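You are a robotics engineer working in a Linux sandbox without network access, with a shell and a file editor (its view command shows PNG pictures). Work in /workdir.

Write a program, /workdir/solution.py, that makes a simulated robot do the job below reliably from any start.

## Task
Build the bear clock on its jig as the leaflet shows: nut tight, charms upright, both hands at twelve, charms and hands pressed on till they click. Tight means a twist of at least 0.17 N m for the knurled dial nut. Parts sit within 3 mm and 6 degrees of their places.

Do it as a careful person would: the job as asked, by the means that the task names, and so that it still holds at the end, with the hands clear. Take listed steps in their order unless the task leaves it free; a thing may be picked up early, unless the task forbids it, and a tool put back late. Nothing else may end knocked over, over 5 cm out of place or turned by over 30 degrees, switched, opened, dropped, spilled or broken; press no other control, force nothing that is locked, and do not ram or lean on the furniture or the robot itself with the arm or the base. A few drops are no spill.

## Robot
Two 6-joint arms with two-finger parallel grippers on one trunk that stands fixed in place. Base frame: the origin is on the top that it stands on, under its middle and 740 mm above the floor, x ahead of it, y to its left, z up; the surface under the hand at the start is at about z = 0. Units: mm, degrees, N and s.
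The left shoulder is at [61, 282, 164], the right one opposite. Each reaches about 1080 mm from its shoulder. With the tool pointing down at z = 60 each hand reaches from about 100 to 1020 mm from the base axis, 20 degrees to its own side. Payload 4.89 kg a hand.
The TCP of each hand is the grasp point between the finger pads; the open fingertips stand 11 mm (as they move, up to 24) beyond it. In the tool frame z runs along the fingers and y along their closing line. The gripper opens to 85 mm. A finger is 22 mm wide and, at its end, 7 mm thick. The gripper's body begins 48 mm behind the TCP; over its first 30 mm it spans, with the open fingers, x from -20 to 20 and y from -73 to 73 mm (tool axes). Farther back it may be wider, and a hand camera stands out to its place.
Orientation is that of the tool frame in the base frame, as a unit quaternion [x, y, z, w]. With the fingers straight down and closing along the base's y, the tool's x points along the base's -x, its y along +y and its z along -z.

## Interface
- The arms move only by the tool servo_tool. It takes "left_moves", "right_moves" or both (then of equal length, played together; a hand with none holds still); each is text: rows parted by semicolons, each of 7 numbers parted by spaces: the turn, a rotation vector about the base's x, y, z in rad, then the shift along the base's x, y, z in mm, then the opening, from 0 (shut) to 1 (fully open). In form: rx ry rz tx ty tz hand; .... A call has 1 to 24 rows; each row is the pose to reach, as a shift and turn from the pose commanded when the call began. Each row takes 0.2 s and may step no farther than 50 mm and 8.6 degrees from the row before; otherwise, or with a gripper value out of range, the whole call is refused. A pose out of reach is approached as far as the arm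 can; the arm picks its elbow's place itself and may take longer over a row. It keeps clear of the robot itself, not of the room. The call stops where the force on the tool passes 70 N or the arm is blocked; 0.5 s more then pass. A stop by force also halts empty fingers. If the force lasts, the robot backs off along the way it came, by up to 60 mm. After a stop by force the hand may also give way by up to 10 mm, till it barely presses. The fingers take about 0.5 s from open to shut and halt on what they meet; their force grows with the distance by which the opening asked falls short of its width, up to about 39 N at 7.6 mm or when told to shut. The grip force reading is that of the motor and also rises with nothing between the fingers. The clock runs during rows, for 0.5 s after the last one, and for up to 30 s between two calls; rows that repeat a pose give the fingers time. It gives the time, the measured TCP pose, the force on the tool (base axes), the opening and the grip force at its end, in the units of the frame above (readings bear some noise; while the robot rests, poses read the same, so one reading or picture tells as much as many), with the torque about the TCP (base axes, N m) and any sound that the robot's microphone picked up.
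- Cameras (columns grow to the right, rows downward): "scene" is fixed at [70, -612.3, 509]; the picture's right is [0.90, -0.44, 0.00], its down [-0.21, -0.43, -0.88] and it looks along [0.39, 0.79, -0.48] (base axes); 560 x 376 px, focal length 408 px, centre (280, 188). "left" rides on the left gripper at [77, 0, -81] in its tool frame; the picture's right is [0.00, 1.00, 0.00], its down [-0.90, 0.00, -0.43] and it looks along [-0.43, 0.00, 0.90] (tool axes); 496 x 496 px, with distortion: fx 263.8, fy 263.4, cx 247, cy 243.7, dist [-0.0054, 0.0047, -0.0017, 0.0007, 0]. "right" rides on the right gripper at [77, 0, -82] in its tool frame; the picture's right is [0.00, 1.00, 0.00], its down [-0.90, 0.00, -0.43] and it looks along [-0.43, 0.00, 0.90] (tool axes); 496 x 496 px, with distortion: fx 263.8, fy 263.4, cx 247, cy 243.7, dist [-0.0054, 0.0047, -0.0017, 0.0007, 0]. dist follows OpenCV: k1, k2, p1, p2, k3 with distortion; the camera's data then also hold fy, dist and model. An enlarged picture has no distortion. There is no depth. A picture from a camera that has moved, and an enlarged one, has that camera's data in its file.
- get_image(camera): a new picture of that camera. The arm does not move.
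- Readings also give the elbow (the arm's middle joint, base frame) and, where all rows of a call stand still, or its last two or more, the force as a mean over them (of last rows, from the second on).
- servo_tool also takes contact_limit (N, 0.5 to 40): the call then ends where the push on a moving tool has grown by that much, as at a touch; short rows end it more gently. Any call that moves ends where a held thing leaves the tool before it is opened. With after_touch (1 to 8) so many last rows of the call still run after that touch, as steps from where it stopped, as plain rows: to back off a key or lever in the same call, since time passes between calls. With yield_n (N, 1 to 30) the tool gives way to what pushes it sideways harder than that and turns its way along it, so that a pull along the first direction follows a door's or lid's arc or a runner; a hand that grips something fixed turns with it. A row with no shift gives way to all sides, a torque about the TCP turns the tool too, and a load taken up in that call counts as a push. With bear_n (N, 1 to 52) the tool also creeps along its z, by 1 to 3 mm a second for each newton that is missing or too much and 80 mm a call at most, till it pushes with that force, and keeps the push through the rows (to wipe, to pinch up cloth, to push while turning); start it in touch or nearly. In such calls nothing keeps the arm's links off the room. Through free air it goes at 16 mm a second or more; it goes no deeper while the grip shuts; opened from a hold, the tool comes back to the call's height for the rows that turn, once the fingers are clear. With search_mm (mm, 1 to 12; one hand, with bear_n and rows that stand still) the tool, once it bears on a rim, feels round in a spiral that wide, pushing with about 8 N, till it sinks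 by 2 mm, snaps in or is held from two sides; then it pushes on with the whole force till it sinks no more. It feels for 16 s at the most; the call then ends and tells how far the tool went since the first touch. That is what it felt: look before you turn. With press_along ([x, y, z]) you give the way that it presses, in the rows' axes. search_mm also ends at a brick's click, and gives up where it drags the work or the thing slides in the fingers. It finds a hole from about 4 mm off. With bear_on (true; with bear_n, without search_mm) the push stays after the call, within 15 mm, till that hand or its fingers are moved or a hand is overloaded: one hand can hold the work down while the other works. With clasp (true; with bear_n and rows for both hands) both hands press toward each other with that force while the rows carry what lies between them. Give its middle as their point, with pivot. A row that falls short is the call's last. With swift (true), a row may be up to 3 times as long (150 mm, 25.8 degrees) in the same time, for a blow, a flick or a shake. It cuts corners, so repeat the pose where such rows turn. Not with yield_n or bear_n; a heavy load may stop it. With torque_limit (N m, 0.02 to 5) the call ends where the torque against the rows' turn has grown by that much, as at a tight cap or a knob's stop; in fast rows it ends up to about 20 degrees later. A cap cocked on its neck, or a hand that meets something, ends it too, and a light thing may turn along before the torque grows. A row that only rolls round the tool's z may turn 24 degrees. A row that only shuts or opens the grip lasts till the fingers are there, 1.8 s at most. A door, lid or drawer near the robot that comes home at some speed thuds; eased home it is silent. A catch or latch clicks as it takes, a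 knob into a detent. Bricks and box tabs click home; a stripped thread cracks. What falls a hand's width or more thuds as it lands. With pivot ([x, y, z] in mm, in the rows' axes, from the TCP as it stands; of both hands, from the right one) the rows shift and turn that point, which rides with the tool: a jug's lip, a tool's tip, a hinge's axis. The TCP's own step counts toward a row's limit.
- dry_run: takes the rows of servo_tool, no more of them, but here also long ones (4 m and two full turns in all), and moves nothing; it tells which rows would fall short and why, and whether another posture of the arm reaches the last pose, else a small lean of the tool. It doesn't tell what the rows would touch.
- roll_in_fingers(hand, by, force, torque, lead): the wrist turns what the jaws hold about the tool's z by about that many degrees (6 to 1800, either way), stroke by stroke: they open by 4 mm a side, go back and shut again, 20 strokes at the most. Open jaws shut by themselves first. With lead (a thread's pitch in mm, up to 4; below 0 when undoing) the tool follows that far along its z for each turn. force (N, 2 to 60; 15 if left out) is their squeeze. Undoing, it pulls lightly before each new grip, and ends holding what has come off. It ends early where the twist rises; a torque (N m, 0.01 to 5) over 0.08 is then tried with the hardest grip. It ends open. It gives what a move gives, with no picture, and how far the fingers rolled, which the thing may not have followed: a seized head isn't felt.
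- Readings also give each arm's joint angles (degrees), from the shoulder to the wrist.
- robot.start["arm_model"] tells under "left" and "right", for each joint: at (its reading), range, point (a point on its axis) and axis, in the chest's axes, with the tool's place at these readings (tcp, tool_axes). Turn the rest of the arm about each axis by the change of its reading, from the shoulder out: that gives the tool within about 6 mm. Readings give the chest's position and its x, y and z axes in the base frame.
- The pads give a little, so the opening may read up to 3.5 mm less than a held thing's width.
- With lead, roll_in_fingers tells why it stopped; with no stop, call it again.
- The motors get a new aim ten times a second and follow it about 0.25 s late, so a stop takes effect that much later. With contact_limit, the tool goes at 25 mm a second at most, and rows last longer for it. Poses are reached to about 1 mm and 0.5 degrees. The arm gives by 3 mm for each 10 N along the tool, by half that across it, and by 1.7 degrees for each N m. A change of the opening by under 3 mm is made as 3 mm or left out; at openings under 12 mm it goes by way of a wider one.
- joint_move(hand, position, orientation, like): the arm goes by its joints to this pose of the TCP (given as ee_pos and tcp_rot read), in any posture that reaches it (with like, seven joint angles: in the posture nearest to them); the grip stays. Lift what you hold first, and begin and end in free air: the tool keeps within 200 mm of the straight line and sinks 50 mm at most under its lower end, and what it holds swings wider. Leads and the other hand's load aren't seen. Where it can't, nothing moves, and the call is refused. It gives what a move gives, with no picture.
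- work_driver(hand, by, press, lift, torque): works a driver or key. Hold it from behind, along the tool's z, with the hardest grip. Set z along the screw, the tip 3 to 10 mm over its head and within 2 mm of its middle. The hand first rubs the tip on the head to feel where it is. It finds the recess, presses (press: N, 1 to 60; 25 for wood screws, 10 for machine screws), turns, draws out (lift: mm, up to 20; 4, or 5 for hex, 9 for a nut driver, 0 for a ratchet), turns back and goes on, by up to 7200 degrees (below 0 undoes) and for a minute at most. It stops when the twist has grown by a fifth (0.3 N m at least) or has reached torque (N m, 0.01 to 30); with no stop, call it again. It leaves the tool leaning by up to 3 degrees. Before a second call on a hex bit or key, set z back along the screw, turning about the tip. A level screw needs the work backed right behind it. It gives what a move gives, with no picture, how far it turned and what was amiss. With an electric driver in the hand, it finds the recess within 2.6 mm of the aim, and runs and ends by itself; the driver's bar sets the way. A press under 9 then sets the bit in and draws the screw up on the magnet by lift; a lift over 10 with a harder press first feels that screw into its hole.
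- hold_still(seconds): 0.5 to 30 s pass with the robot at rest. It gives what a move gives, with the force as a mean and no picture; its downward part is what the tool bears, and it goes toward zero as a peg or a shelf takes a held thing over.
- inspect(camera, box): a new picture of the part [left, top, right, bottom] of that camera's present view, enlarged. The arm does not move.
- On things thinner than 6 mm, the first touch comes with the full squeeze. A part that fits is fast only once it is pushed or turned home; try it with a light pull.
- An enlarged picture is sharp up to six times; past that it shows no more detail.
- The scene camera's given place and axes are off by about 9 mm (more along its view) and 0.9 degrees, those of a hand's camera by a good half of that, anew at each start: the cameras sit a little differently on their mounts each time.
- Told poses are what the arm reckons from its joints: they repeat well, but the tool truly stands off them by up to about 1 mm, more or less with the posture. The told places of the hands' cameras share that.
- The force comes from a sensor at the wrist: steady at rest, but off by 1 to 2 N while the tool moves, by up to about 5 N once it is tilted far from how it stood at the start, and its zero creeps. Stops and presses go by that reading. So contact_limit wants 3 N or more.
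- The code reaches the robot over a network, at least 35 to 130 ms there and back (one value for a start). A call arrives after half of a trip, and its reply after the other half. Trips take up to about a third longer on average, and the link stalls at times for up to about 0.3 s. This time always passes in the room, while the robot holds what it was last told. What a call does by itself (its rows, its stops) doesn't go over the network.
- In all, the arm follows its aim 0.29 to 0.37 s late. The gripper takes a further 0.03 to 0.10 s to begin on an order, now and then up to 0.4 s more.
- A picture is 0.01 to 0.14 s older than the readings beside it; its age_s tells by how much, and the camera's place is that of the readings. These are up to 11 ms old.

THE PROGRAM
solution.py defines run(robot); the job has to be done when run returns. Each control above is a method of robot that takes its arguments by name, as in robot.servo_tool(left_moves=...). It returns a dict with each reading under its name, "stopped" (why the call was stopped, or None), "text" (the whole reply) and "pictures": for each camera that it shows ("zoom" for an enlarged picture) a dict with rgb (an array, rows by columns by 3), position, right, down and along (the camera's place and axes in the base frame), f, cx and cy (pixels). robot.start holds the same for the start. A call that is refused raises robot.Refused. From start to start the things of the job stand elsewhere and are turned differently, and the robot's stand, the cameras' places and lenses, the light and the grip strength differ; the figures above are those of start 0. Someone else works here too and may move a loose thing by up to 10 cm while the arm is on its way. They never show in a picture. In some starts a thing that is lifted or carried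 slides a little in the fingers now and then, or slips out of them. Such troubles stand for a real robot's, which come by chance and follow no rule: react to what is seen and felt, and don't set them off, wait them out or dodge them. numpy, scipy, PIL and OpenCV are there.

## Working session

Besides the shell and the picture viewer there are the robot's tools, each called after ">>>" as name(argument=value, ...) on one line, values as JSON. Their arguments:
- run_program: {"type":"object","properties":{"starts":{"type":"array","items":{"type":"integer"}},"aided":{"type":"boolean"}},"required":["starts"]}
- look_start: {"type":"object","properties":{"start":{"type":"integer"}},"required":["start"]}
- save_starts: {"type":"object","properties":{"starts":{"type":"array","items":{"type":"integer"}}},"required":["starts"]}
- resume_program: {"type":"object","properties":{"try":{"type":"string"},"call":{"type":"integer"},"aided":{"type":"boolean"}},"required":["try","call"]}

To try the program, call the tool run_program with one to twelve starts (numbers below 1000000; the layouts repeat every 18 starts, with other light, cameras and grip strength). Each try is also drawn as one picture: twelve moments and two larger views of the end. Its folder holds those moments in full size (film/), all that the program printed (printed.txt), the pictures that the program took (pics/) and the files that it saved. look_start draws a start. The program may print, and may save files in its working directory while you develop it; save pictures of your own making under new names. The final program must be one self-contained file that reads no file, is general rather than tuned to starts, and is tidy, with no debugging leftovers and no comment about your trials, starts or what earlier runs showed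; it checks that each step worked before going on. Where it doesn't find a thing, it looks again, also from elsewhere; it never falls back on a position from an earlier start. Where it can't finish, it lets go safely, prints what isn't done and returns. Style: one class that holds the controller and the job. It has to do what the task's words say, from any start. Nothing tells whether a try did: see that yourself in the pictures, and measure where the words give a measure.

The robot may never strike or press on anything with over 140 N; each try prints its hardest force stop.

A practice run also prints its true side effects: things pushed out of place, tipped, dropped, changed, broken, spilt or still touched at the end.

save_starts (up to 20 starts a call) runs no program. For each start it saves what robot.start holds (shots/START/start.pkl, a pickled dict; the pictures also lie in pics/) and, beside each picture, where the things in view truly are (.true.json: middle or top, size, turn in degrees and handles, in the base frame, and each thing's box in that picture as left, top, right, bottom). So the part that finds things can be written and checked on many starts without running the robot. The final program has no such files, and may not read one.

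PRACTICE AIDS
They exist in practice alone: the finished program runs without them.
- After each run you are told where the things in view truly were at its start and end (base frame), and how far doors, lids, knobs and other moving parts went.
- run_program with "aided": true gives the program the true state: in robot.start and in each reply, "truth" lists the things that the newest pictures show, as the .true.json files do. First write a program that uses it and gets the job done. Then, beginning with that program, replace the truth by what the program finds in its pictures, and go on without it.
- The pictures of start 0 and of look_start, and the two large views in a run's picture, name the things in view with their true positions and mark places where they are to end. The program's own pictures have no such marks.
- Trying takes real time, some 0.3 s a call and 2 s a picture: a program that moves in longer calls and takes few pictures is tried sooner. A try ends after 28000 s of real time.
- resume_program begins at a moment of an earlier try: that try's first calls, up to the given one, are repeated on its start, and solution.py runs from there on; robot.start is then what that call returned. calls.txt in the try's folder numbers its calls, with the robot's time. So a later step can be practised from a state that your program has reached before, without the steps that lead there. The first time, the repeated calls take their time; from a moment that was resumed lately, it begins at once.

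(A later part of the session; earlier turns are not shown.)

>>> run_program(starts=[12], aided=true)

```text
start 12: the program ran to its end; ended at 3 s after 12 calls; force stops 0; side effects: none; picture: runs/003_start12/film.png
truly, at the start (base frame, mm): clock movement middle [488.0, 357.0, 27.0], turned -62.0 degrees; bear dial middle [313.0, 624.0, 65.0], turned -59.0 degrees; knurled dial nut middle [519.0, 176.0, 5.0], turned -1.0 degrees; pegged bear middle [84.0, 201.0, 9.0], turned 77.0 degrees; pegged bear middle [230.0, 113.0, 16.0], turned -85.0 degrees; pegged bear middle [191.0, 10.0, 10.0], turned 103.0 degrees; pegged bear middle [230.0, -77.0, 9.0], turned -86.0 degrees; pegged heart middle [398.0, 92.0, 9.0], turned -59.0 degrees; pegged heart middle [442.0, 274.0, 9.0], turned 52.0 degrees; pegged heart middle [242.0, 227.0, 9.0], turned -68.0 degrees; pegged heart middle [53.0, 92.0, 9.0], turned -176.0 degrees; pegged star middle [116.0, 264.0, 9.0], turned 85.0 degrees; pegged star middle [490.0, 76.0, 9.0], turned -35.0 degrees; pegged star middle [445.0, 160.0, 9.0], turned 175.0 degrees; pegged star middle [165.0, 73.0, 9.0], turned -142.0 degrees; hour hand middle [424.0, 28.0, 5.0], turned -89.0 degrees
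truly, at the end (base frame, mm): clock movement middle [488.0, 357.0, 27.0], turned -62.0 degrees; bear dial middle [313.0, 624.0, 65.0], turned -59.0 degrees; knurled dial nut middle [519.0, 176.0, 5.0], turned -1.0 degrees; pegged bear middle [84.0, 201.0, 9.0], turned 77.0 degrees; pegged bear middle [230.0, 113.0, 16.0], turned -85.0 degrees; pegged bear middle [191.0, 10.0, 10.0], turned 103.0 degrees; pegged bear middle [230.0, -77.0, 9.0], turned -86.0 degrees; pegged heart middle [398.0, 92.0, 9.0], turned -59.0 degrees; pegged heart middle [442.0, 274.0, 9.0], turned 52.0 degrees; pegged heart middle [242.0, 227.0, 9.0], turned -68.0 degrees; pegged heart middle [53.0, 92.0, 9.0], turned -176.0 degrees; pegged star middle [116.0, 264.0, 9.0], turned 85.0 degrees; pegged star middle [490.0, 76.0, 9.0], turned -35.0 degrees; pegged star middle [445.0, 160.0, 9.0], turned 175.0 degrees; pegged star middle [165.0, 73.0, 9.0], turned -142.0 degrees; hour hand middle [424.0, 28.0, 5.0], turned -89.0 degrees
, 'right': array([ 0.9942, -0.1073,  0.    ]), 'down': array([-0.0263, -0.2438, -0.9695]), 'along': array([ 0.104 ,  0.9639, -0.2452]), 'f': 2099.2, 'cx': -325.8, 'cy': 158.8, 'age_s': 0.04, 'rgb': (376, 560, 3)}
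3.76 times; it has an f, cx and cy of its own {'position': array([ 213.5, -627.3,  334.7]), 'right': array([ 0.9942, -0.1073,  0.    ]), 'down': array([-0.0263, -0.2438, -0.9695]), 'along': array([ 0.104 ,  0.9639, -0.2452]), 'f': 1889.3, 'cx': -492.8, 'cy': 105.3, 'age_s': 0.03, 'rgb': (376, 560, 3)}
clock: 2.3
left_ee_pos: [520.3, 399.8, 259.4]
left_tcp_rot: [-0.002, 0.966, 0.003, 0.259]
left_ft_force: [1.3, 1.9, -0.8]
left_torque: [-0.27, 0.14, -0.1]
left_gripper_width: 85.2
left_grip_force: 0.1
left_joint angles: [-19.5, -19.2, 0.0, 130.7, 140.2, 80.7, -17.0]
left_elbow: [-69.2, 366.9, 565.0]
right_ee_pos: [472.6, 43.8, 267.6]
right_tcp_rot: [-0.001, 1.0, 0.0, 0.001]
right_ft_force: [0.1, 0.3, 0.2]
right_torque: [-0.05, 0.02, 0.0]
right_gripper_width: 85.2
right_grip_force: 0.0
right_joint angles: [35.9, 16.2, 0.0, 83.0, 99.3, 90.1, 35.9]
right_elbow: [151.9, -345.1, 572.0]
chest position: [-0.1, 0.0, 164.0]
chest axes: [[1.0, 0.0001, 0.0], [-0.0001, 1.0, 0.0], [0.0, 0.0, 1.0]]
{'position': array([412.8, 398.7, 292.1]), 'right': array([-0.0056,  1.    ,  0.0033]), 'down': array([5.678e-01, 5.000e-04, 8.232e-01]), 'along': array([ 0.8232,  0.0065, -0.5677]), 'f': 525.9, 'cx': 493.9, 'cy': 485.6, 'age_s': 0.028, 'rgb': (496, 496, 3)}
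{'position': array([412.9, 398.7, 292.2]), 'right': array([-0.0055,  1.    ,  0.0031]), 'down': array([5.678e-01, 5.000e-04, 8.232e-01]), 'along': array([ 0.8232,  0.0064, -0.5678]), 'f': 527.6, 'cx': -1.8, 'cy': 486.4, 'age_s': 0.028, 'rgb': (496, 496, 3)}
{'position': array([412.9, 398.8, 292.2]), 'right': array([-0.0055,  1.    ,  0.003 ]), 'down': array([5.678e-01, 6.000e-04, 8.232e-01]), 'along': array([ 0.8232,  0.0062, -0.5678]), 'f': 523.7, 'cx': 493.0, 'cy': -8.8, 'age_s': 0.048, 'rgb': (496, 496, 3)}
{'position': array([412.9, 398.8, 292.2]), 'right': array([-0.0054,  1.    ,  0.003 ]), 'down': array([5.678e-01, 6.000e-04, 8.232e-01]), 'along': array([ 0.8232,  0.0062, -0.5678]), 'f': 523.7, 'cx': 0.1, 'cy': -8.8, 'age_s': 0.049, 'rgb': (496, 496, 3)}
{'position': array([412.9, 398.8, 292.2]), 'right': array([-0.0054,  1.    ,  0.0029]), 'down': array([5.678e-01, 6.000e-04, 8.232e-01]), 'along': array([ 0.8232,  0.0061, -0.5678]), 'f': 525.6, 'cx': 246.1, 'cy': 238.5, 'age_s': 0.049, 'rgb': (496, 496, 3)}
```

```bash
cd /workdir; ls -R runs/003_start12 | head -70; cat runs/003_start12/calls.txt; grep -n "Refused" runs/003_start12/printed.txt | cut -c1-600; head -c 600 runs/003_start12/printed.txt
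```

```text
runs/003_start12:
calls.txt
film
film.png
pics
printed.txt
solution.py

runs/003_start12/film:
00_0s.png
01_0s.png
02_0s.png
03_0s.png
04_0s.png
05_0s.png
06_3s.png
07_3s.png
08_3s.png
09_3s.png
10_3s.png
11_3s.png

runs/003_start12/pics:
000_left.json
000_left.png
000_right.json
000_right.png
000_scene.json
000_scene.png
001_zoom.json
001_zoom.png
002_zoom.json
002_zoom.png
003_zoom.json
003_zoom.png
004_zoom.json
004_zoom.png
005_zoom.json
005_zoom.png
007_left.json
007_left.png
008_zoom.json
008_zoom.png
009_zoom.json
009_zoom.png
010_zoom.json
010_zoom.png
011_zoom.json
011_zoom.png
012_zoom.json
012_zoom.png
1 0.1 s inspect
2 0.2 s inspect
3 0.3 s inspect
4 0.4 s inspect
5 0.5 s inspect
6 2.3 s joint_move
7 2.4 s get_image
8 2.5 s inspect
9 2.6 s inspect
10 2.7 s inspect
11 2.8 s inspect
12 2.9 s inspect
2:['Refused', 'start']
[{'name': 'clock movement', 'centre': [488.0, 357.0, 27.0], 'size': [56.0, 78.0, 53.0], 'yaw': -62.0, 'tilt': 0, 'foot_top_z': [0.0, 53.0]}, {'name': 'bear dial', 'centre': [313.0, 624.0, 65.0], 'size': [216.0, 222.0, 9.0], 'yaw': -59.0, 'tilt': 0, 'foot_top_z': [60.0, 69.0]}, {'name': 'knurled dial nut', 'centre': [519.0, 176.0, 5.0], 'size': [25.0, 25.0, 10.0], 'yaw': -1.0, 'tilt': 0, 'foot_top_z': [0.0, 10.0]}, {'name': 'pegged bear', 'centre': [84.0, 201.0, 9.0], 'size': [32.0, 26.0, 17.0], 'yaw': 77.0, 'tilt': 0, 'foot_top_z': [0.0, 17.0]}, {'name': 'pegged bear', 'centre': [230.0, 113.0,
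```

View /workdir/runs/003_start12/pics/001_zoom.png

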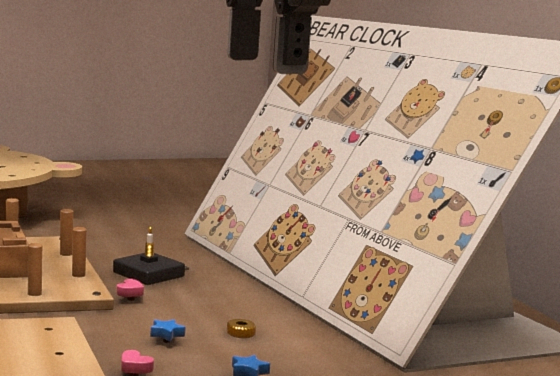

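View /workdir/runs/003_start12/pics/007_left.png

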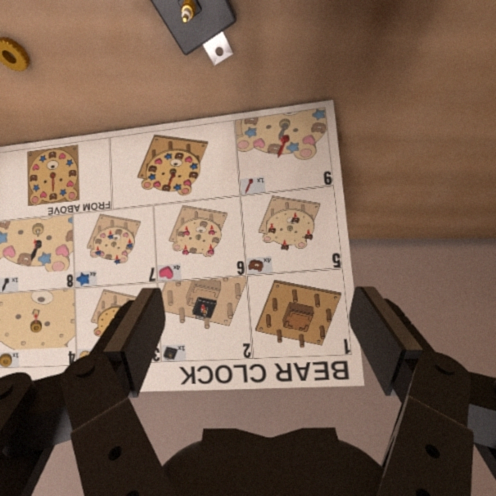

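View /workdir/runs/003_start12/film.png

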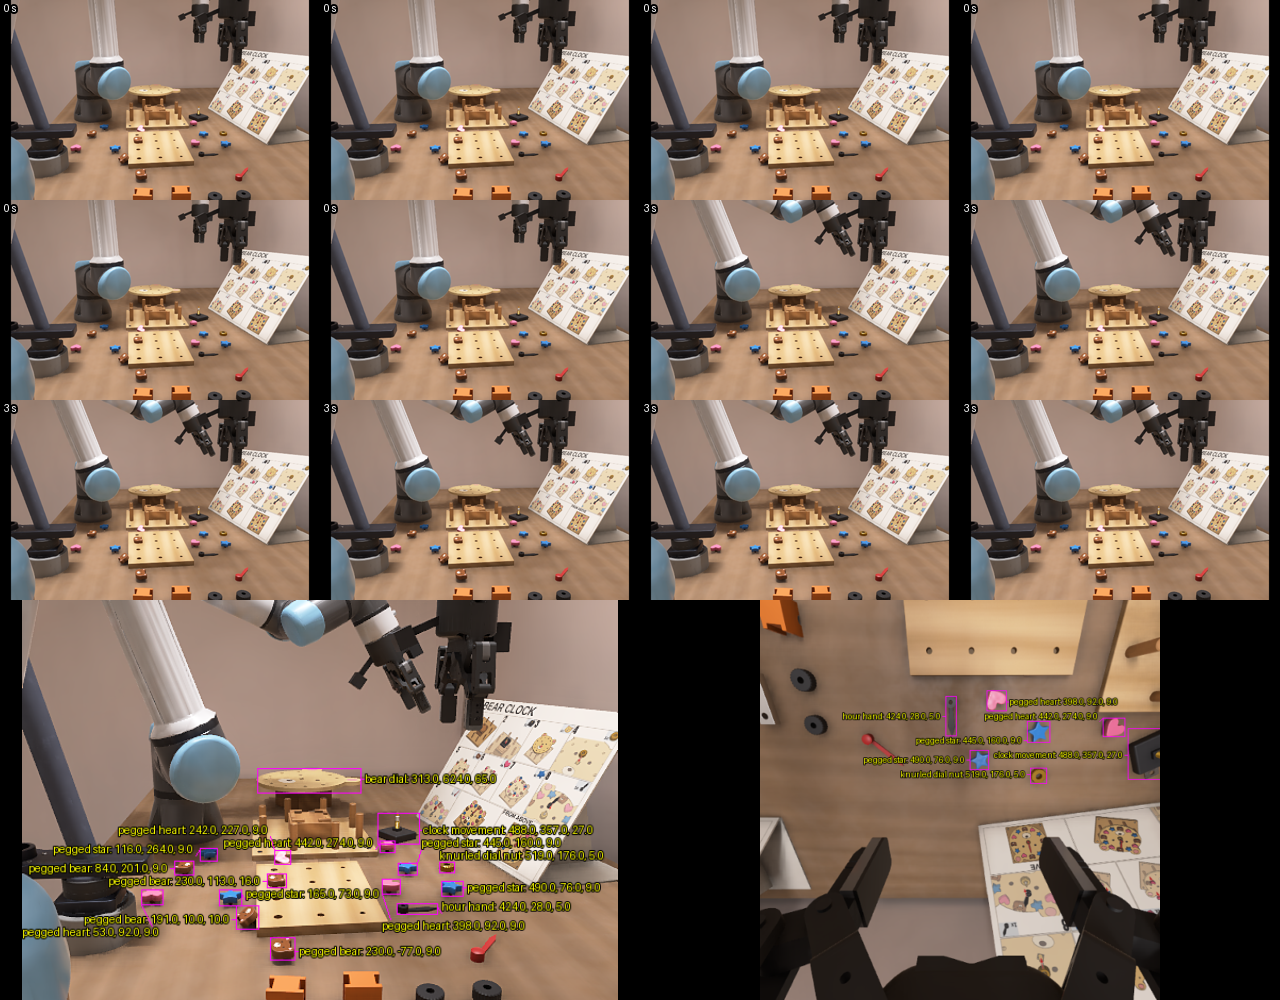

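```bash
cd /workdir; cat > solution.py <<'EOF'
import numpy as np, cv2, time, json
from scipy.spatial.transform import Rotation as Rot
def run(robot):
    R0=Rot.from_quat([0,1,0,0])
    r=robot.joint_move(hand='right',position=[450,-200,300],orientation=[0,1,0,0])
    R=Rot.from_euler('y',-50,degrees=True)*R0
    r=robot.joint_move(hand='left',position=[520,290,330],orientation=list(R.as_quat()))
    r=robot.get_image(camera='left')
    for y in (20,110,200):
        for x in (60,150,240,330):
            r=robot.inspect(camera='left',box=[x,y,x+100,y+100])
EOF
```

```text
(no output)
```

>>> run_program(starts=[12])

```text
start 12: the program ran to its end; ended at 5 s after 15 calls; force stops 0; side effects: none; picture: runs/004_start12/film.png
truly, at the start (base frame, mm): clock movement middle [488.0, 357.0, 27.0], turned -62.0 degrees; bear dial middle [313.0, 624.0, 65.0], turned -59.0 degrees; knurled dial nut middle [519.0, 176.0, 5.0], turned -1.0 degrees; pegged bear middle [84.0, 201.0, 9.0], turned 77.0 degrees; pegged bear middle [230.0, 113.0, 16.0], turned -85.0 degrees; pegged bear middle [191.0, 10.0, 10.0], turned 103.0 degrees; pegged bear middle [230.0, -77.0, 9.0], turned -86.0 degrees; pegged heart middle [398.0, 92.0, 9.0], turned -59.0 degrees; pegged heart middle [442.0, 274.0, 9.0], turned 52.0 degrees; pegged heart middle [242.0, 227.0, 9.0], turned -68.0 degrees; pegged heart middle [53.0, 92.0, 9.0], turned -176.0 degrees; pegged star middle [116.0, 264.0, 9.0], turned 85.0 degrees; pegged star middle [490.0, 76.0, 9.0], turned -35.0 degrees; pegged star middle [445.0, 160.0, 9.0], turned 175.0 degrees; pegged star middle [165.0, 73.0, 9.0], turned -142.0 degrees; hour hand middle [424.0, 28.0, 5.0], turned -89.0 degrees
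truly, at the end (base frame, mm): clock movement middle [488.0, 357.0, 27.0], turned -62.0 degrees; bear dial middle [313.0, 624.0, 65.0], turned -59.0 degrees; knurled dial nut middle [519.0, 176.0, 5.0], turned -1.0 degrees; pegged bear middle [84.0, 201.0, 9.0], turned 77.0 degrees; pegged bear middle [230.0, 113.0, 16.0], turned -85.0 degrees; pegged bear middle [191.0, 10.0, 10.0], turned 103.0 degrees; pegged bear middle [230.0, -77.0, 9.0], turned -86.0 degrees; pegged heart middle [398.0, 92.0, 9.0], turned -59.0 degrees; pegged heart middle [442.0, 274.0, 9.0], turned 52.0 degrees; pegged heart middle [242.0, 227.0, 9.0], turned -68.0 degrees; pegged heart middle [53.0, 92.0, 9.0], turned -176.0 degrees; pegged star middle [116.0, 264.0, 9.0], turned 85.0 degrees; pegged star middle [490.0, 76.0, 9.0], turned -35.0 degrees; pegged star middle [445.0, 160.0, 9.0], turned 175.0 degrees; pegged star middle [165.0, 73.0, 9.0], turned -142.0 degrees; hour hand middle [424.0, 28.0, 5.0], turned -89.0 degrees
```

```bash
cd /workdir; cat > sheet.py <<'EOF'
import sys, cv2, numpy as np
def sheet(files, out, cols=3, size=None, rot=False, label=True):
    ims=[]
    for f in files:
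        im=cv2.imread(f) if isinstance(f,str) else f
        if rot: im=im[::-1,::-1].copy()
        if size: im=cv2.resize(im,(size,int(size*im.shape[0]/im.shape[1])),interpolation=cv2.INTER_AREA)
        if label and isinstance(f,str): cv2.putText(im,f.split('/')[-1][:-4],(3,14),0,0.45,(0,255,255),1)
        ims.append(im)
    h=max(i.shape[0] for i in ims); w=max(i.shape[1] for i in ims)
    rows=(len(ims)+cols-1)//cols
    S=np.zeros((rows*h,cols*w,3),np.uint8)
    for k,i in enumerate(ims):
        S[k//cols*h:k//cols*h+i.shape[0],k%cols*w:k%cols*w+i.shape[1]]=i
    cv2.imwrite(out,S)
if __name__=='__main__':
    sheet(sys.argv[4:],sys.argv[1],int(sys.argv[2]),int(sys.argv[3]) or None)
EOF
python3 -c "
from sheet import *
import glob
fs=sorted(glob.glob('runs/004_start12/pics/*zoom.png'))[::-1]
sheet(fs,'tmp/a.png',4,rot=True)
"
```

```text
(no output)
```

View /workdir/tmp/a.png

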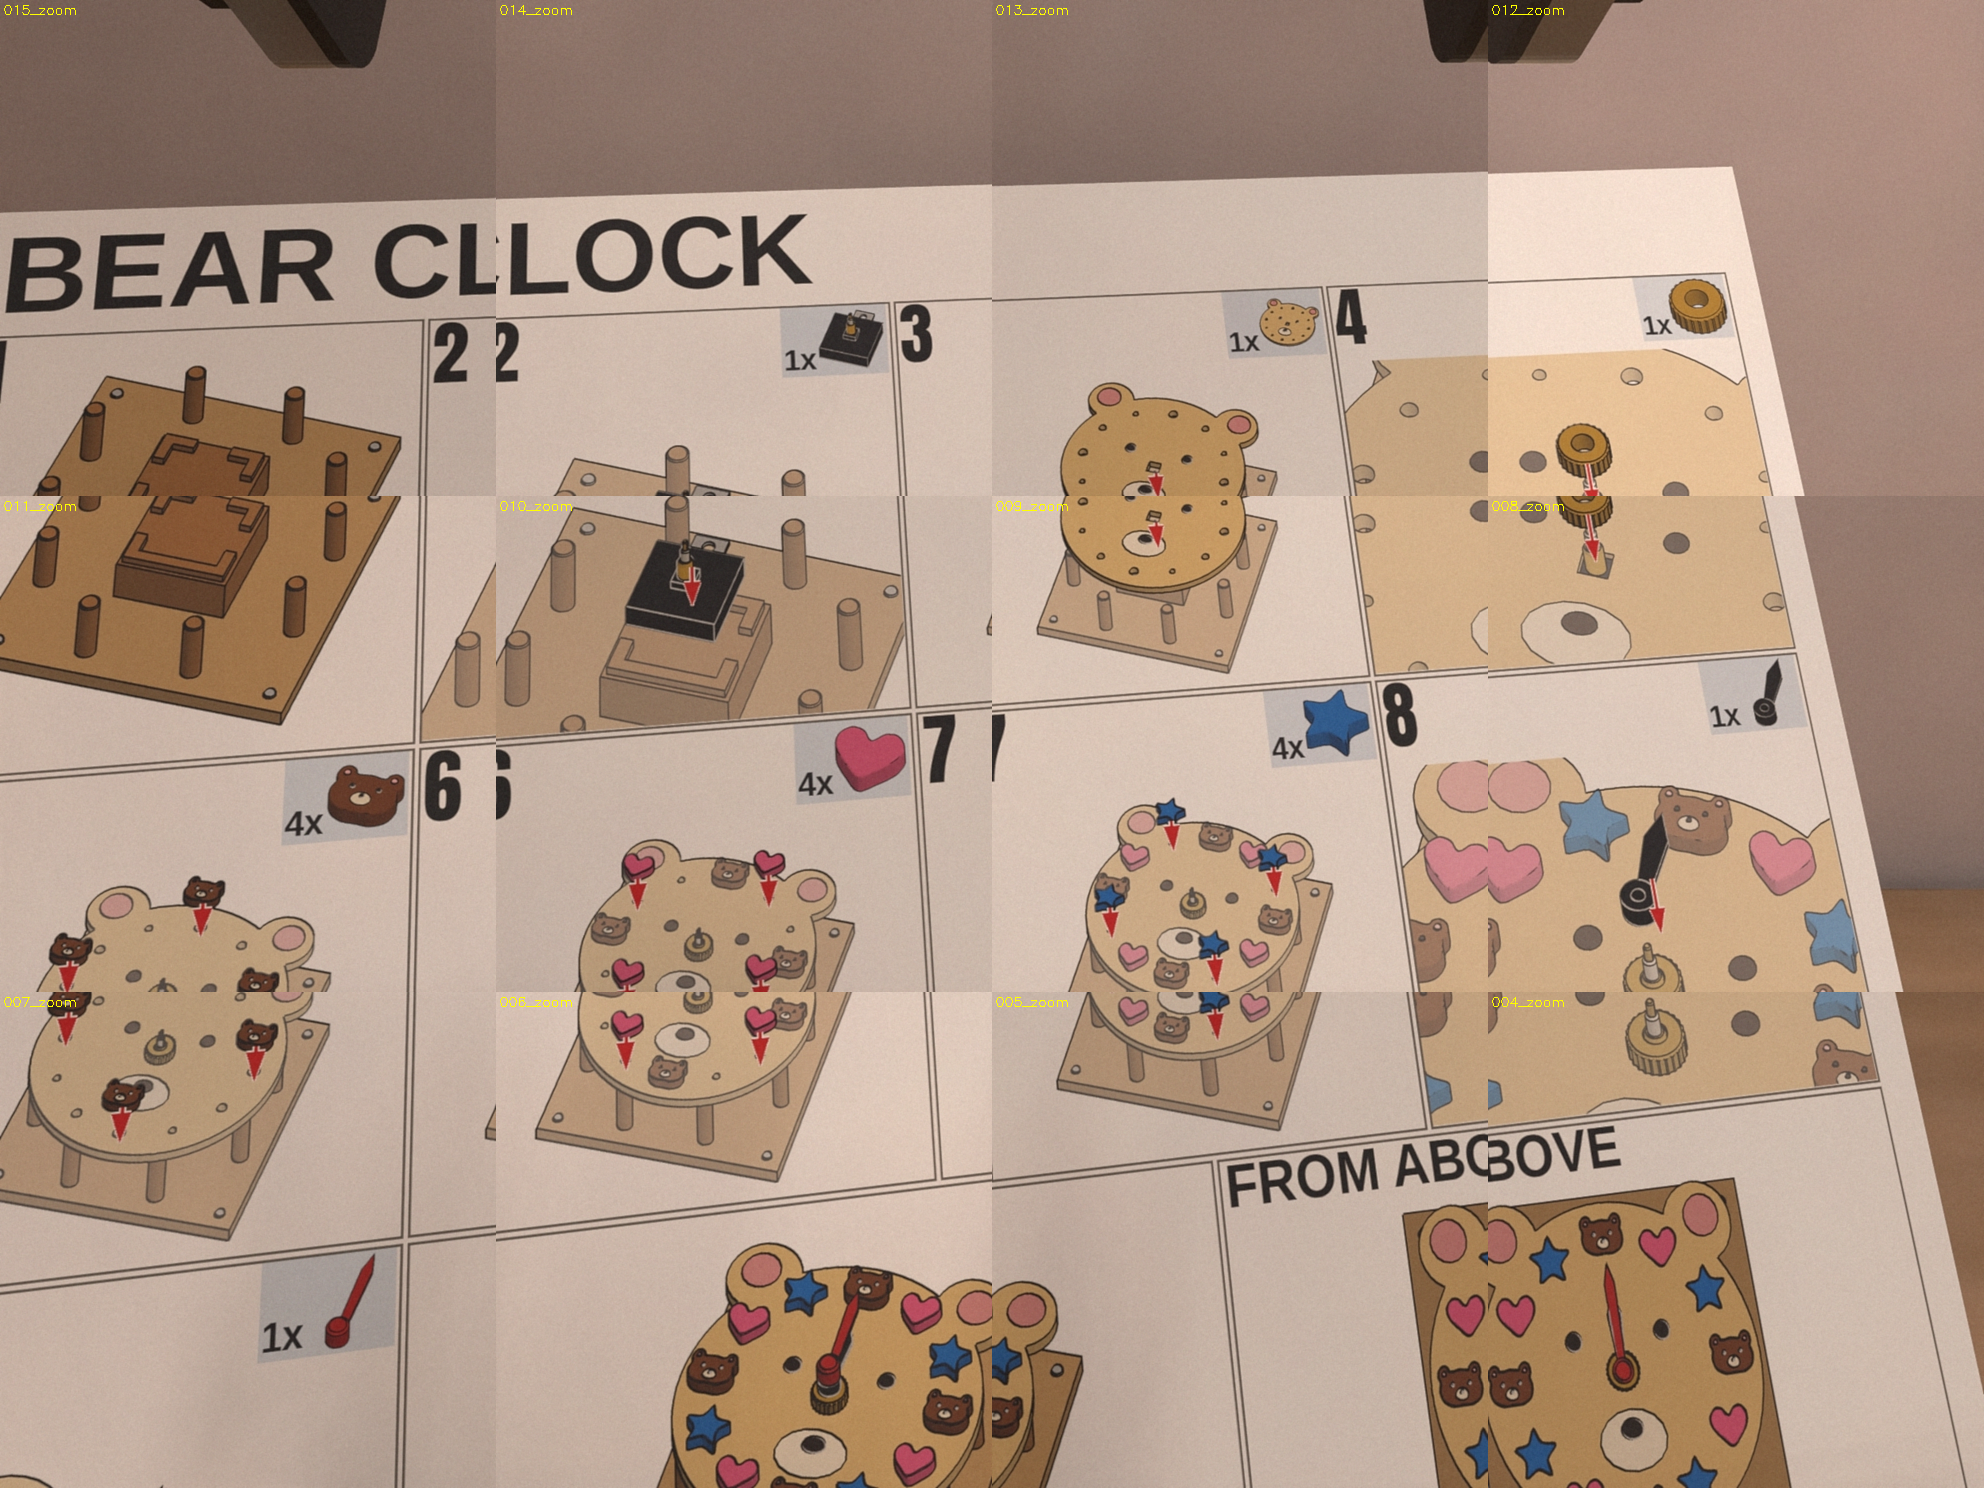

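```bash
cd /workdir; cat > solution.py <<'EOF'
import numpy as np, cv2, time, json
from scipy.spatial.transform import Rotation as Rot
R0=Rot.from_quat([0,1,0,0])
def run(robot):
    st=robot.start
    def mount(h):
        p=st['pictures'][h]; R=Rot.from_quat(st[h+'_tcp_rot']).as_matrix()
        return R.T@(np.array(p['position'])-st[h+'_ee_pos']), R.T@np.array([p['right'],p['down'],p['along']]).T
    def look(h,target,dist,yaw,pitch,span):
        c,Rc=mount(h)
        R=(Rot.from_euler('z',yaw,degrees=True)*Rot.from_euler('y',pitch,degrees=True)*R0)
        M=R.as_matrix()
        pos=np.array(target)-dist*(M@Rc[:,2])-M@c
        t=time.time()
        try:
            r=robot.joint_move(hand=h,position=[float(v) for v in pos],orientation=[float(v) for v in R.as_quat()])
        except robot.Refused as e:
            print('refused',target,e); return
        r=robot.hold_still(seconds=0.5)
        t1=time.time()
        s=min(240,span/2/dist*264)
        r=robot.inspect(camera=h,box=[int(247-s),int(244-s),int(247+s),int(244+s)])
        print(target,pos.round(),t1-t,time.time()-t1)
    robot.joint_move(hand='right',position=[450,-300,300],orientation=[0,1,0,0])
    look('left',[300,330,30],330,0,25.5,260)
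    look('left',[300,330,40],230,0,25.5,110)
    look('left',[300,330,40],260,40,-10,130)
    look('left',[313,624,69],300,0,25.5,260)
    look('left',[313,624,69],200,0,15,50)
    look('left',[488,357,20],220,0,25.5,100)
    look('left',[488,357,25],220,20,-25,90)
    look('left',[519,176,5],200,0,-15,45)
    look('left',[445,160,17],190,0,25.5,45)
    look('left',[398,92,17],190,0,25.5,45)
    look('left',[230,113,24],190,0,25.5,45)
    look('left',[424,28,5],190,0,25.5,90)
    look('right',[424,28,5],220,70,-30,80)
    look('right',[445,160,8],240,70,-40,50)
    look('right',[480,-110,5],190,0,25.5,140)
    look('right',[480,-110,5],220,0,-30,140)
EOF
```

```text
(no output)
```

>>> run_program(starts=[12])

```text
start 12: the program ran to its end; ended at 47 s after 47 calls; force stops 0; side effects: none; picture: runs/005_start12/film.png
truly, at the start (base frame, mm): clock movement middle [488.0, 357.0, 27.0], turned -62.0 degrees; bear dial middle [313.0, 624.0, 65.0], turned -59.0 degrees; knurled dial nut middle [519.0, 176.0, 5.0], turned -1.0 degrees; pegged bear middle [84.0, 201.0, 9.0], turned 77.0 degrees; pegged bear middle [230.0, 113.0, 16.0], turned -85.0 degrees; pegged bear middle [191.0, 10.0, 10.0], turned 103.0 degrees; pegged bear middle [230.0, -77.0, 9.0], turned -86.0 degrees; pegged heart middle [398.0, 92.0, 9.0], turned -59.0 degrees; pegged heart middle [442.0, 274.0, 9.0], turned 52.0 degrees; pegged heart middle [242.0, 227.0, 9.0], turned -68.0 degrees; pegged heart middle [53.0, 92.0, 9.0], turned -176.0 degrees; pegged star middle [116.0, 264.0, 9.0], turned 85.0 degrees; pegged star middle [490.0, 76.0, 9.0], turned -35.0 degrees; pegged star middle [445.0, 160.0, 9.0], turned 175.0 degrees; pegged star middle [165.0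, 73.0, 9.0], turned -142.0 degrees; hour hand middle [424.0, 28.0, 5.0], turned -89.0 degrees
truly, at the end (base frame, mm): clock movement middle [488.0, 357.0, 27.0], turned -62.0 degrees; bear dial middle [313.0, 624.0, 65.0], turned -59.0 degrees; knurled dial nut middle [519.0, 176.0, 5.0], turned -1.0 degrees; pegged bear middle [84.0, 201.0, 9.0], turned 77.0 degrees; pegged bear middle [230.0, 113.0, 16.0], turned -85.0 degrees; pegged bear middle [191.0, 10.0, 10.0], turned 103.0 degrees; pegged bear middle [230.0, -77.0, 9.0], turned -86.0 degrees; pegged heart middle [398.0, 92.0, 9.0], turned -59.0 degrees; pegged heart middle [442.0, 274.0, 9.0], turned 52.0 degrees; pegged heart middle [242.0, 227.0, 9.0], turned -68.0 degrees; pegged heart middle [53.0, 92.0, 9.0], turned -176.0 degrees; pegged star middle [116.0, 264.0, 9.0], turned 85.0 degrees; pegged star middle [490.0, 76.0, 9.0], turned -35.0 degrees; pegged star middle [445.0, 160.0, 9.0], turned 175.0 degrees; pegged star middle [165.0, 73.0, 9.0], turned -142.0 degrees; hour hand middle [424.0, 28.0, 5.0], turned -89.0 degrees
[300, 330, 30] [335. 330. 253.] 1.4585232734680176 0.7767207622528076
[300, 330, 40] [335. 330. 163.] 1.840379238128662 1.4098851680755615
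[300, 330, 40] [254. 292. 185.] 2.1805200576782227 1.0260679721832275
[313, 624, 69] [348. 624. 262.] 3.069777250289917 0.9438235759735107
[313, 624, 69] [330. 624. 166.] 1.896270990371704 0.6644773483276367
[488, 357, 20] [523. 357. 133.] 1.9755992889404297 0.6044588088989258
[488, 357, 25] [427. 335. 124.] 1.7740907669067383 0.6929478645324707
[519, 176, 5] [485. 176.  98.] 1.8949475288391113 0.6189196109771729
[445, 160, 17] [480. 160. 100.] 1.400139331817627 0.6984331607818604
[398, 92, 17] [433.  92. 100.] 1.3607850074768066 0.5340204238891602
[230, 113, 24] [265. 113. 107.] 1.4886090755462646 0.712693452835083
[424, 28, 5] [459.  28.  88.] 1.7825045585632324 0.9396517276763916
[424, 28, 5] [398. -41.  99.] 2.113650321960449 0.6196963787078857
refused [445, 160, 8] it found no way there; nothing moved
[480, -110, 5] [ 515. -109.   89.] 2.1305246353149414 0.7437770366668701
[480, -110, 5] [ 406. -109.   99.] 1.9023582935333252 0.59598708152771
```

```bash
cd /workdir; d=$(ls -d runs/* | tail -1); cat $d/printed.txt; python3 sheet.py tmp/a.png 4 0 $d/pics/*zoom.png
```

```text
[300, 330, 30] [335. 330. 253.] 1.4585232734680176 0.7767207622528076
[300, 330, 40] [335. 330. 163.] 1.840379238128662 1.4098851680755615
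[300, 330, 40] [254. 292. 185.] 2.1805200576782227 1.0260679721832275
[313, 624, 69] [348. 624. 262.] 3.069777250289917 0.9438235759735107
[313, 624, 69] [330. 624. 166.] 1.896270990371704 0.6644773483276367
[488, 357, 20] [523. 357. 133.] 1.9755992889404297 0.6044588088989258
[488, 357, 25] [427. 335. 124.] 1.7740907669067383 0.6929478645324707
[519, 176, 5] [485. 176.  98.] 1.8949475288391113 0.6189196109771729
[445, 160, 17] [480. 160. 100.] 1.400139331817627 0.6984331607818604
[398, 92, 17] [433.  92. 100.] 1.3607850074768066 0.5340204238891602
[230, 113, 24] [265. 113. 107.] 1.4886090755462646 0.712693452835083
[424, 28, 5] [459.  28.  88.] 1.7825045585632324 0.9396517276763916
[424, 28, 5] [398. -41.  99.] 2.113650321960449 0.6196963787078857
refused [445, 160, 8] it found no way there; nothing moved
[480, -110, 5] [ 515. -109.   89.] 2.1305246353149414 0.7437770366668701
[480, -110, 5] [ 406. -109.   99.] 1.9023582935333252 0.59598708152771
```

View /workdir/tmp/a.png

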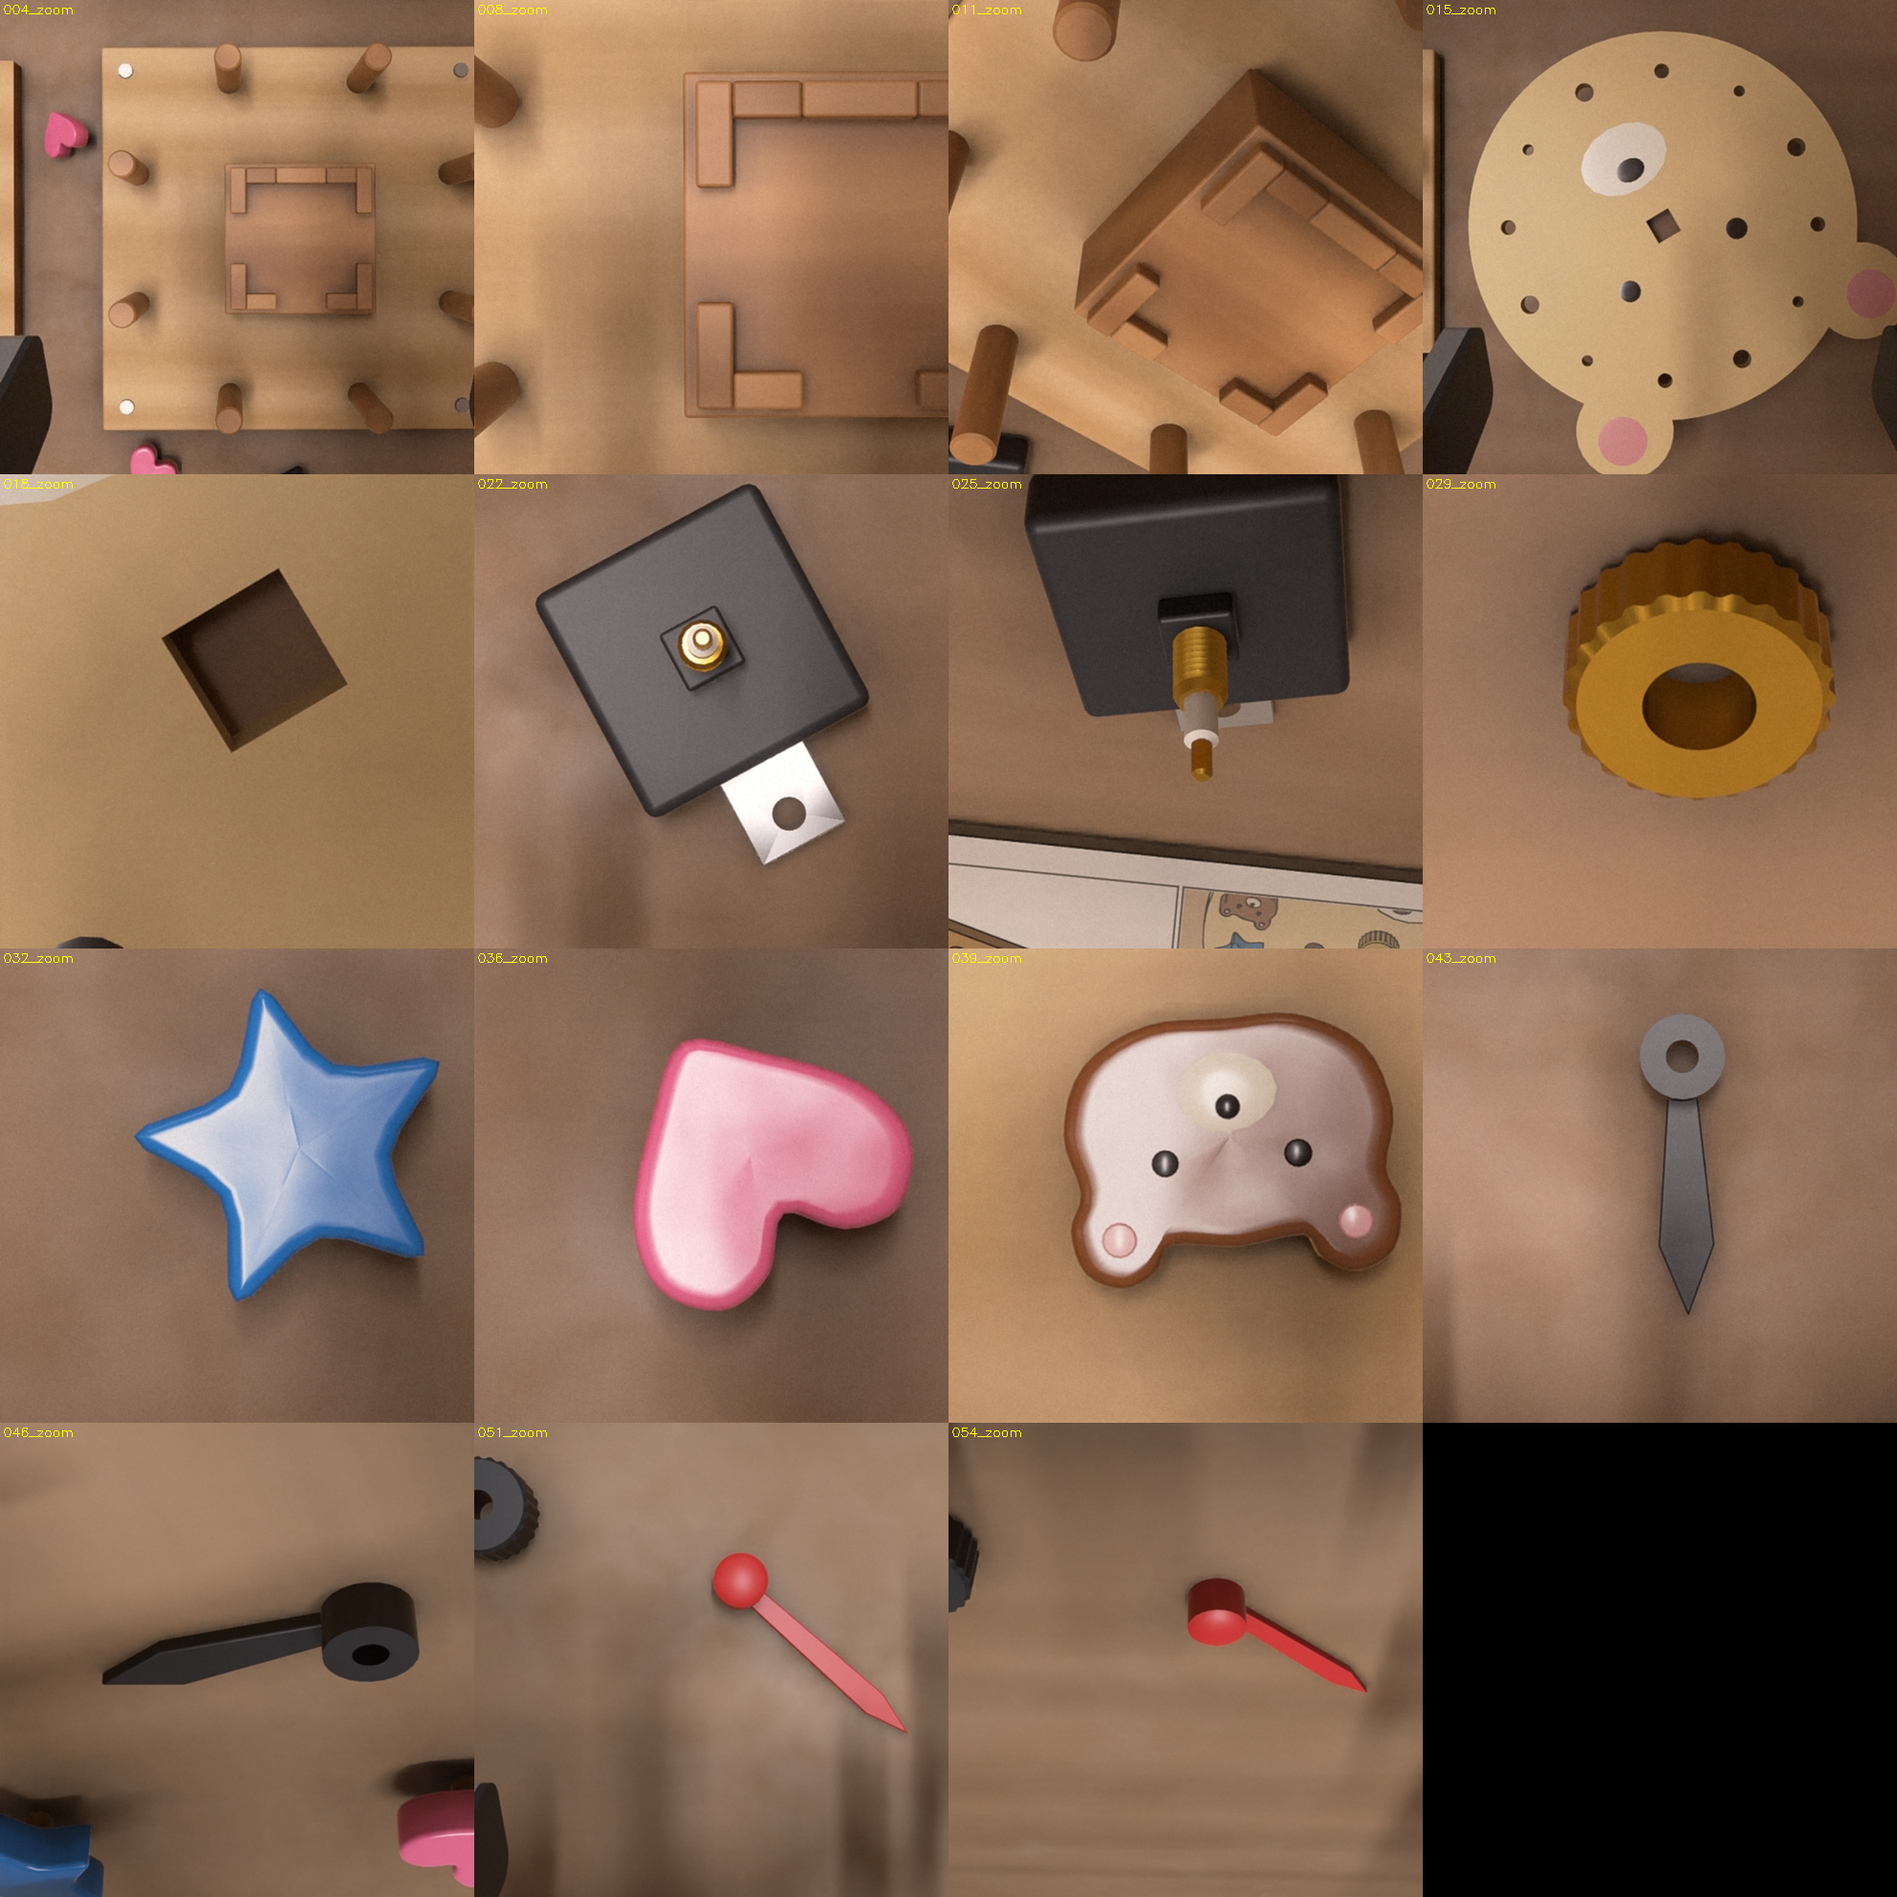

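```bash
cd /workdir; cat > core0.py <<'EOF'
import numpy as np, cv2, time, json, pickle
from scipy.spatial.transform import Rotation as Rot
DOWN=np.diag([-1.,1,-1])
def rot(ax,deg): return Rot.from_euler(ax,deg,degrees=True).as_matrix()
def pose(R,p):
    T=np.eye(4); T[:3,:3]=R; T[:3,3]=p; return T
def ik(h,T):
    s=1 if h=='left' else -1
    B=np.array([60,420*s,164.]); z=T[:3,2]; W=T[:3,3]-242*z-B
    d=np.hypot(*W[:2])
    if d<140: return None
    hd=np.arctan2(W[1],W[0])+s*np.arcsin(134/d)
    u=np.array([np.cos(hd),np.sin(hd),0]); n=np.array([-u[1],u[0],0])
    w=np.cross(z,n); w/=np.linalg.norm(w)
    V=W-100*w; r=V@u
    c=(r*r+V[2]**2-425**2-392**2)/(2*425*392)
    if abs(c)>1: return None
    e=np.arccos(c); q2=np.arctan2(r,V[2])-np.arctan2(392*np.sin(e),425+392*c)
    q5=q2+e+np.pi/2-np.arctan2(w@u,w[2])
    q7=s*np.arctan2(np.cross(w,T[:3,0])@z,-w@T[:3,0])
    return np.degrees([-s*hd,q2,e,q5,np.pi/2+s*np.arcsin(z@n),q7])
def fk(h,q):
    s=1 if h=='left' else -1
    q=np.radians(q); hd=-s*q[0]
    u=np.array([np.cos(hd),np.sin(hd),0]); n=np.array([-u[1],u[0],0]); up=np.array([0,0,1.])
    d=lambda a: np.sin(a)*u+np.cos(a)*up
    w=d(q[1]+q[2]+np.pi/2-q[3])
    W=np.array([60,420*s,164.])+425*d(q[1])+392*d(q[1]+q[2])-s*134*n+100*w
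    b=s*(q[4]-np.pi/2); z=np.cos(b)*np.cross(n,w)+np.sin(b)*n
    x=-np.cos(q[5])*w+s*np.sin(q[5])*np.cross(z,w)
    return pose(np.array([x,np.cross(z,x),z]).T,W+242*z)
class Dev:
    def __init__(s,robot):
        s.r=robot; s.st=robot.start; s.open={h:min(85,s.st[h+'_gripper_width']) for h in('left','right')}
        s.mount={h:pose(np.array([[0,1,0],[-0.9023,0,-0.431],[-0.431,0,0.9023]]).T,[76.6,0,-81.4]) for h in s.open}
        s.shots=[]
    def call(s,name,**k):
        t=time.time(); r=getattr(s.r,name)(**k)
        if 'left_ee_pos' in r: s.st=r
        s.dt=time.time()-t
        return r
    def T(s,h): return pose(Rot.from_quat(s.st[h+'_tcp_rot']).as_matrix(),s.st[h+'_ee_pos'])
    def q(s,h): return np.delete(np.array(s.st[h+'_joint angles'],float),2)
    def rows(s,h,Ts,**k):
        for i in range(0,len(Ts),24):
            T0=s.T(h)
            txt=';'.join(' '.join('%.4f'%v for v in [*Rot.from_matrix(T[:3,:3]@T0[:3,:3].T).as_rotvec(),*(T[:3,3]-T0[:3,3]),s.open[h]/85]) for T in Ts[i:i+24])
            r=s.call('servo_tool',**{h+'_moves':txt},**k)
            if r['stopped']: print('stopped',r['stopped']); break
        return r
    def line(s,h,T,step=45,astep=8,hold=0,**k):
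        T0=s.T(h); rv=Rot.from_matrix(T[:3,:3]@T0[:3,:3].T).as_rotvec(); d=T[:3,3]-T0[:3,3]
        n=int(max(np.linalg.norm(d)/step,np.degrees(np.linalg.norm(rv))/astep))+1
        return s.rows(h,[pose(Rot.from_rotvec(rv*i/n).as_matrix()@T0[:3,:3],T0[:3,3]+d*i/n) for i in range(1,n+1)]+[T]*hold,**k)
    def shift(s,h,d,**k):
        T=s.T(h); T[:3,3]+=d; return s.line(h,T,**k)
    def grip(s,h,w):
        s.open[h]=w; return s.rows(h,[s.T(h)]*2)
    def joint(s,h,T):
        q1=ik(h,T) if np.ndim(T)==2 else np.array(T,float); q0=ik(h,s.T(h))
        for n in range(1,200):
            Ts=[fk(h,q0+(q1-q0)*i/n) for i in range(n+1)]
            if all(np.linalg.norm(a[:3,3]-b[:3,3])<45 and Rot.from_matrix(a[:3,:3].T@b[:3,:3]).magnitude()<0.135 for a,b in zip(Ts,Ts[1:])): break
        return s.rows(h,Ts[1:]+Ts[-1:])
    def view(s,h,target,dist,yaw,pitch,roll=0):
        R=rot('z',yaw)@rot('y',pitch)@rot('x',roll)@DOWN; M=s.mount[h]
        return pose(R,np.array(target)-dist*R@M[:3,2]-R@M[:3,3])
    def shot(s,h,target=None,span=None,tag=''):
        if target is None: p=s.call('get_image',camera=h)['pictures'][h]
        else:
            C=s.T(h)@s.mount[h]; v=C[:3,:3].T@(np.array(target)-C[:3,3])
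            c=v[:2]/v[2]*264+[247,244]; k=min(247,max(41,span/2/v[2]*264)); c=np.clip(c,k,496-k)
            p=s.call('inspect',camera=h,box=[int(c[0]-k),int(c[1]-k),int(c[0]+k),int(c[1]+k)])['pictures']['zoom']
        p=dict(p); p.update(hand=h,tool=s.T(h),tag=tag,width=s.st[h+'_gripper_width']); s.shots.append(p); return p
    def dump(s): pickle.dump(s.shots,open('shots.pkl','wb'))
    def say(s,h,m=''):
        st=s.st; print(m,'t',st['clock'],'p',st[h+'_ee_pos'],'F',st[h+'_ft_force'],'M',st[h+'_torque'],'w',st[h+'_gripper_width'],'g',st[h+'_grip_force'],'dt %.1f'%s.dt,st['stopped'],[l for l in st['text'].split('\n') if not l.startswith(('left_','right_','chest','clock'))])
EOF
python3 - <<'EOF'
from core0 import *
T=pose(Rot.from_quat([-0.002, 0.966, 0.003, 0.259]).as_matrix(),[520.3, 399.8, 259.4])
print(ik('left',T), [-19.5, -19.2, 0.0, 130.7, 140.2, 80.7, -17.0]); print(abs(fk('left',ik('left',T))-T).max())
T=pose(rot('z',40)@rot('x',20)@rot('y',10)@DOWN,[472.6, 43.8, 267.6])
print(abs(fk('right',ik('right',T))-T).max(), ik('right',pose(DOWN,[472.6, 43.8, 267.6])),[35.9, 16.2, 0.0, 83.0, 99.3, 90.1, 35.9])
EOF
cat core0.py > solution.py; cat >> solution.py <<'EOF'
def run(robot):
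    d=Dev(robot); h='left'
    d.joint('right',pose(DOWN,[400,-330,300])); d.say('right'); print(d.st.keys(), d.st['pictures'].keys())
    for yaw,pitch,roll,dist in [(0,25,0,300),(80,25,0,300),(170,20,0,300),(-80,25,0,300),(-60,0,0,290),(30,25,25,290),(30,45,0,300)]:
        T=d.view(h,[313,624,69],dist,yaw,pitch,roll); print(ik(h,T))
        d.joint(h,T); d.say(h); print(d.q(h), (d.T(h)-T)[:3,3].round(2))
        d.shot(h,[313,624,69],270,'dial')
    d.joint(h,pose(DOWN,[480,530,200]))
    for w in (85,60,45,30,15,0):
        d.grip(h,w); d.shot(h,tag='finger'); d.shot(h,(d.T(h)@[0,0,10,1])[:3],w+40,'finger')
    d.line(h,pose(DOWN,[480,530,35]))
    for w in (0,15,30,45,60,85):
        d.grip(h,w); d.say(h,'before')
        d.shift(h,[0,0,-30],step=2,contact_limit=4); d.say(h,'touch %d'%w)
        d.call('hold_still',seconds=0.5); d.say(h,'rest')
        d.line(h,pose(DOWN,[480,530,35 if w<50 else 30]))
    d.line(h,pose(DOWN,[480,530,250]))
    for yaw,pitch,roll,dist in [(0,10,0,330),(-80,15,0,330),(60,5,0,330),(-30,-20,0,330)]:
        T=d.view(h,[300,370,30],dist,yaw,pitch,roll); print(ik(h,T))
        d.joint(h,T); d.say(h); d.shot(h,[300,370,30],280,'jig'); d.shot(h,[300,370,40],120,'nest')
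    for tg,sp,tag in [([488,357,25],100,'movement'),([519,176,5],40,'nut'),([445,160,12],50,'star'),([398,92,12],50,'heart'),([424,28,5],80,'hour')]:
        for yaw,pitch,dist in [(0,20,220),(-70,-25,230),(20,-30,230)]:
            d.joint(h,d.view(h,tg,dist,yaw,pitch)); d.shot(h,tg,sp,tag)
    d.joint(h,pose(DOWN,[420,450,300]))
    h='right'
    for yaw,pitch,dist in [(180,-10,330),(140,-20,300),(110,-30,300)]:
        T=d.view(h,[20,0,60],dist,yaw,pitch); print(ik(h,T))
        d.joint(h,T); d.say(h); d.shot(h,tag='mast')
    d.dump()
EOF
```

```text
[-19.52936276 -19.19439621 130.8151951  140.30623513  80.74716009
 -16.92142894] [-19.5, -19.2, 0.0, 130.7, 140.2, 80.7, -17.0]
4.440892098500626e-16
1.1368683772161603e-13 [35.87732186 16.27738471 82.8768468  99.15423151 90.         35.87732186] [35.9, 16.2, 0.0, 83.0, 99.3, 90.1, 35.9]
```

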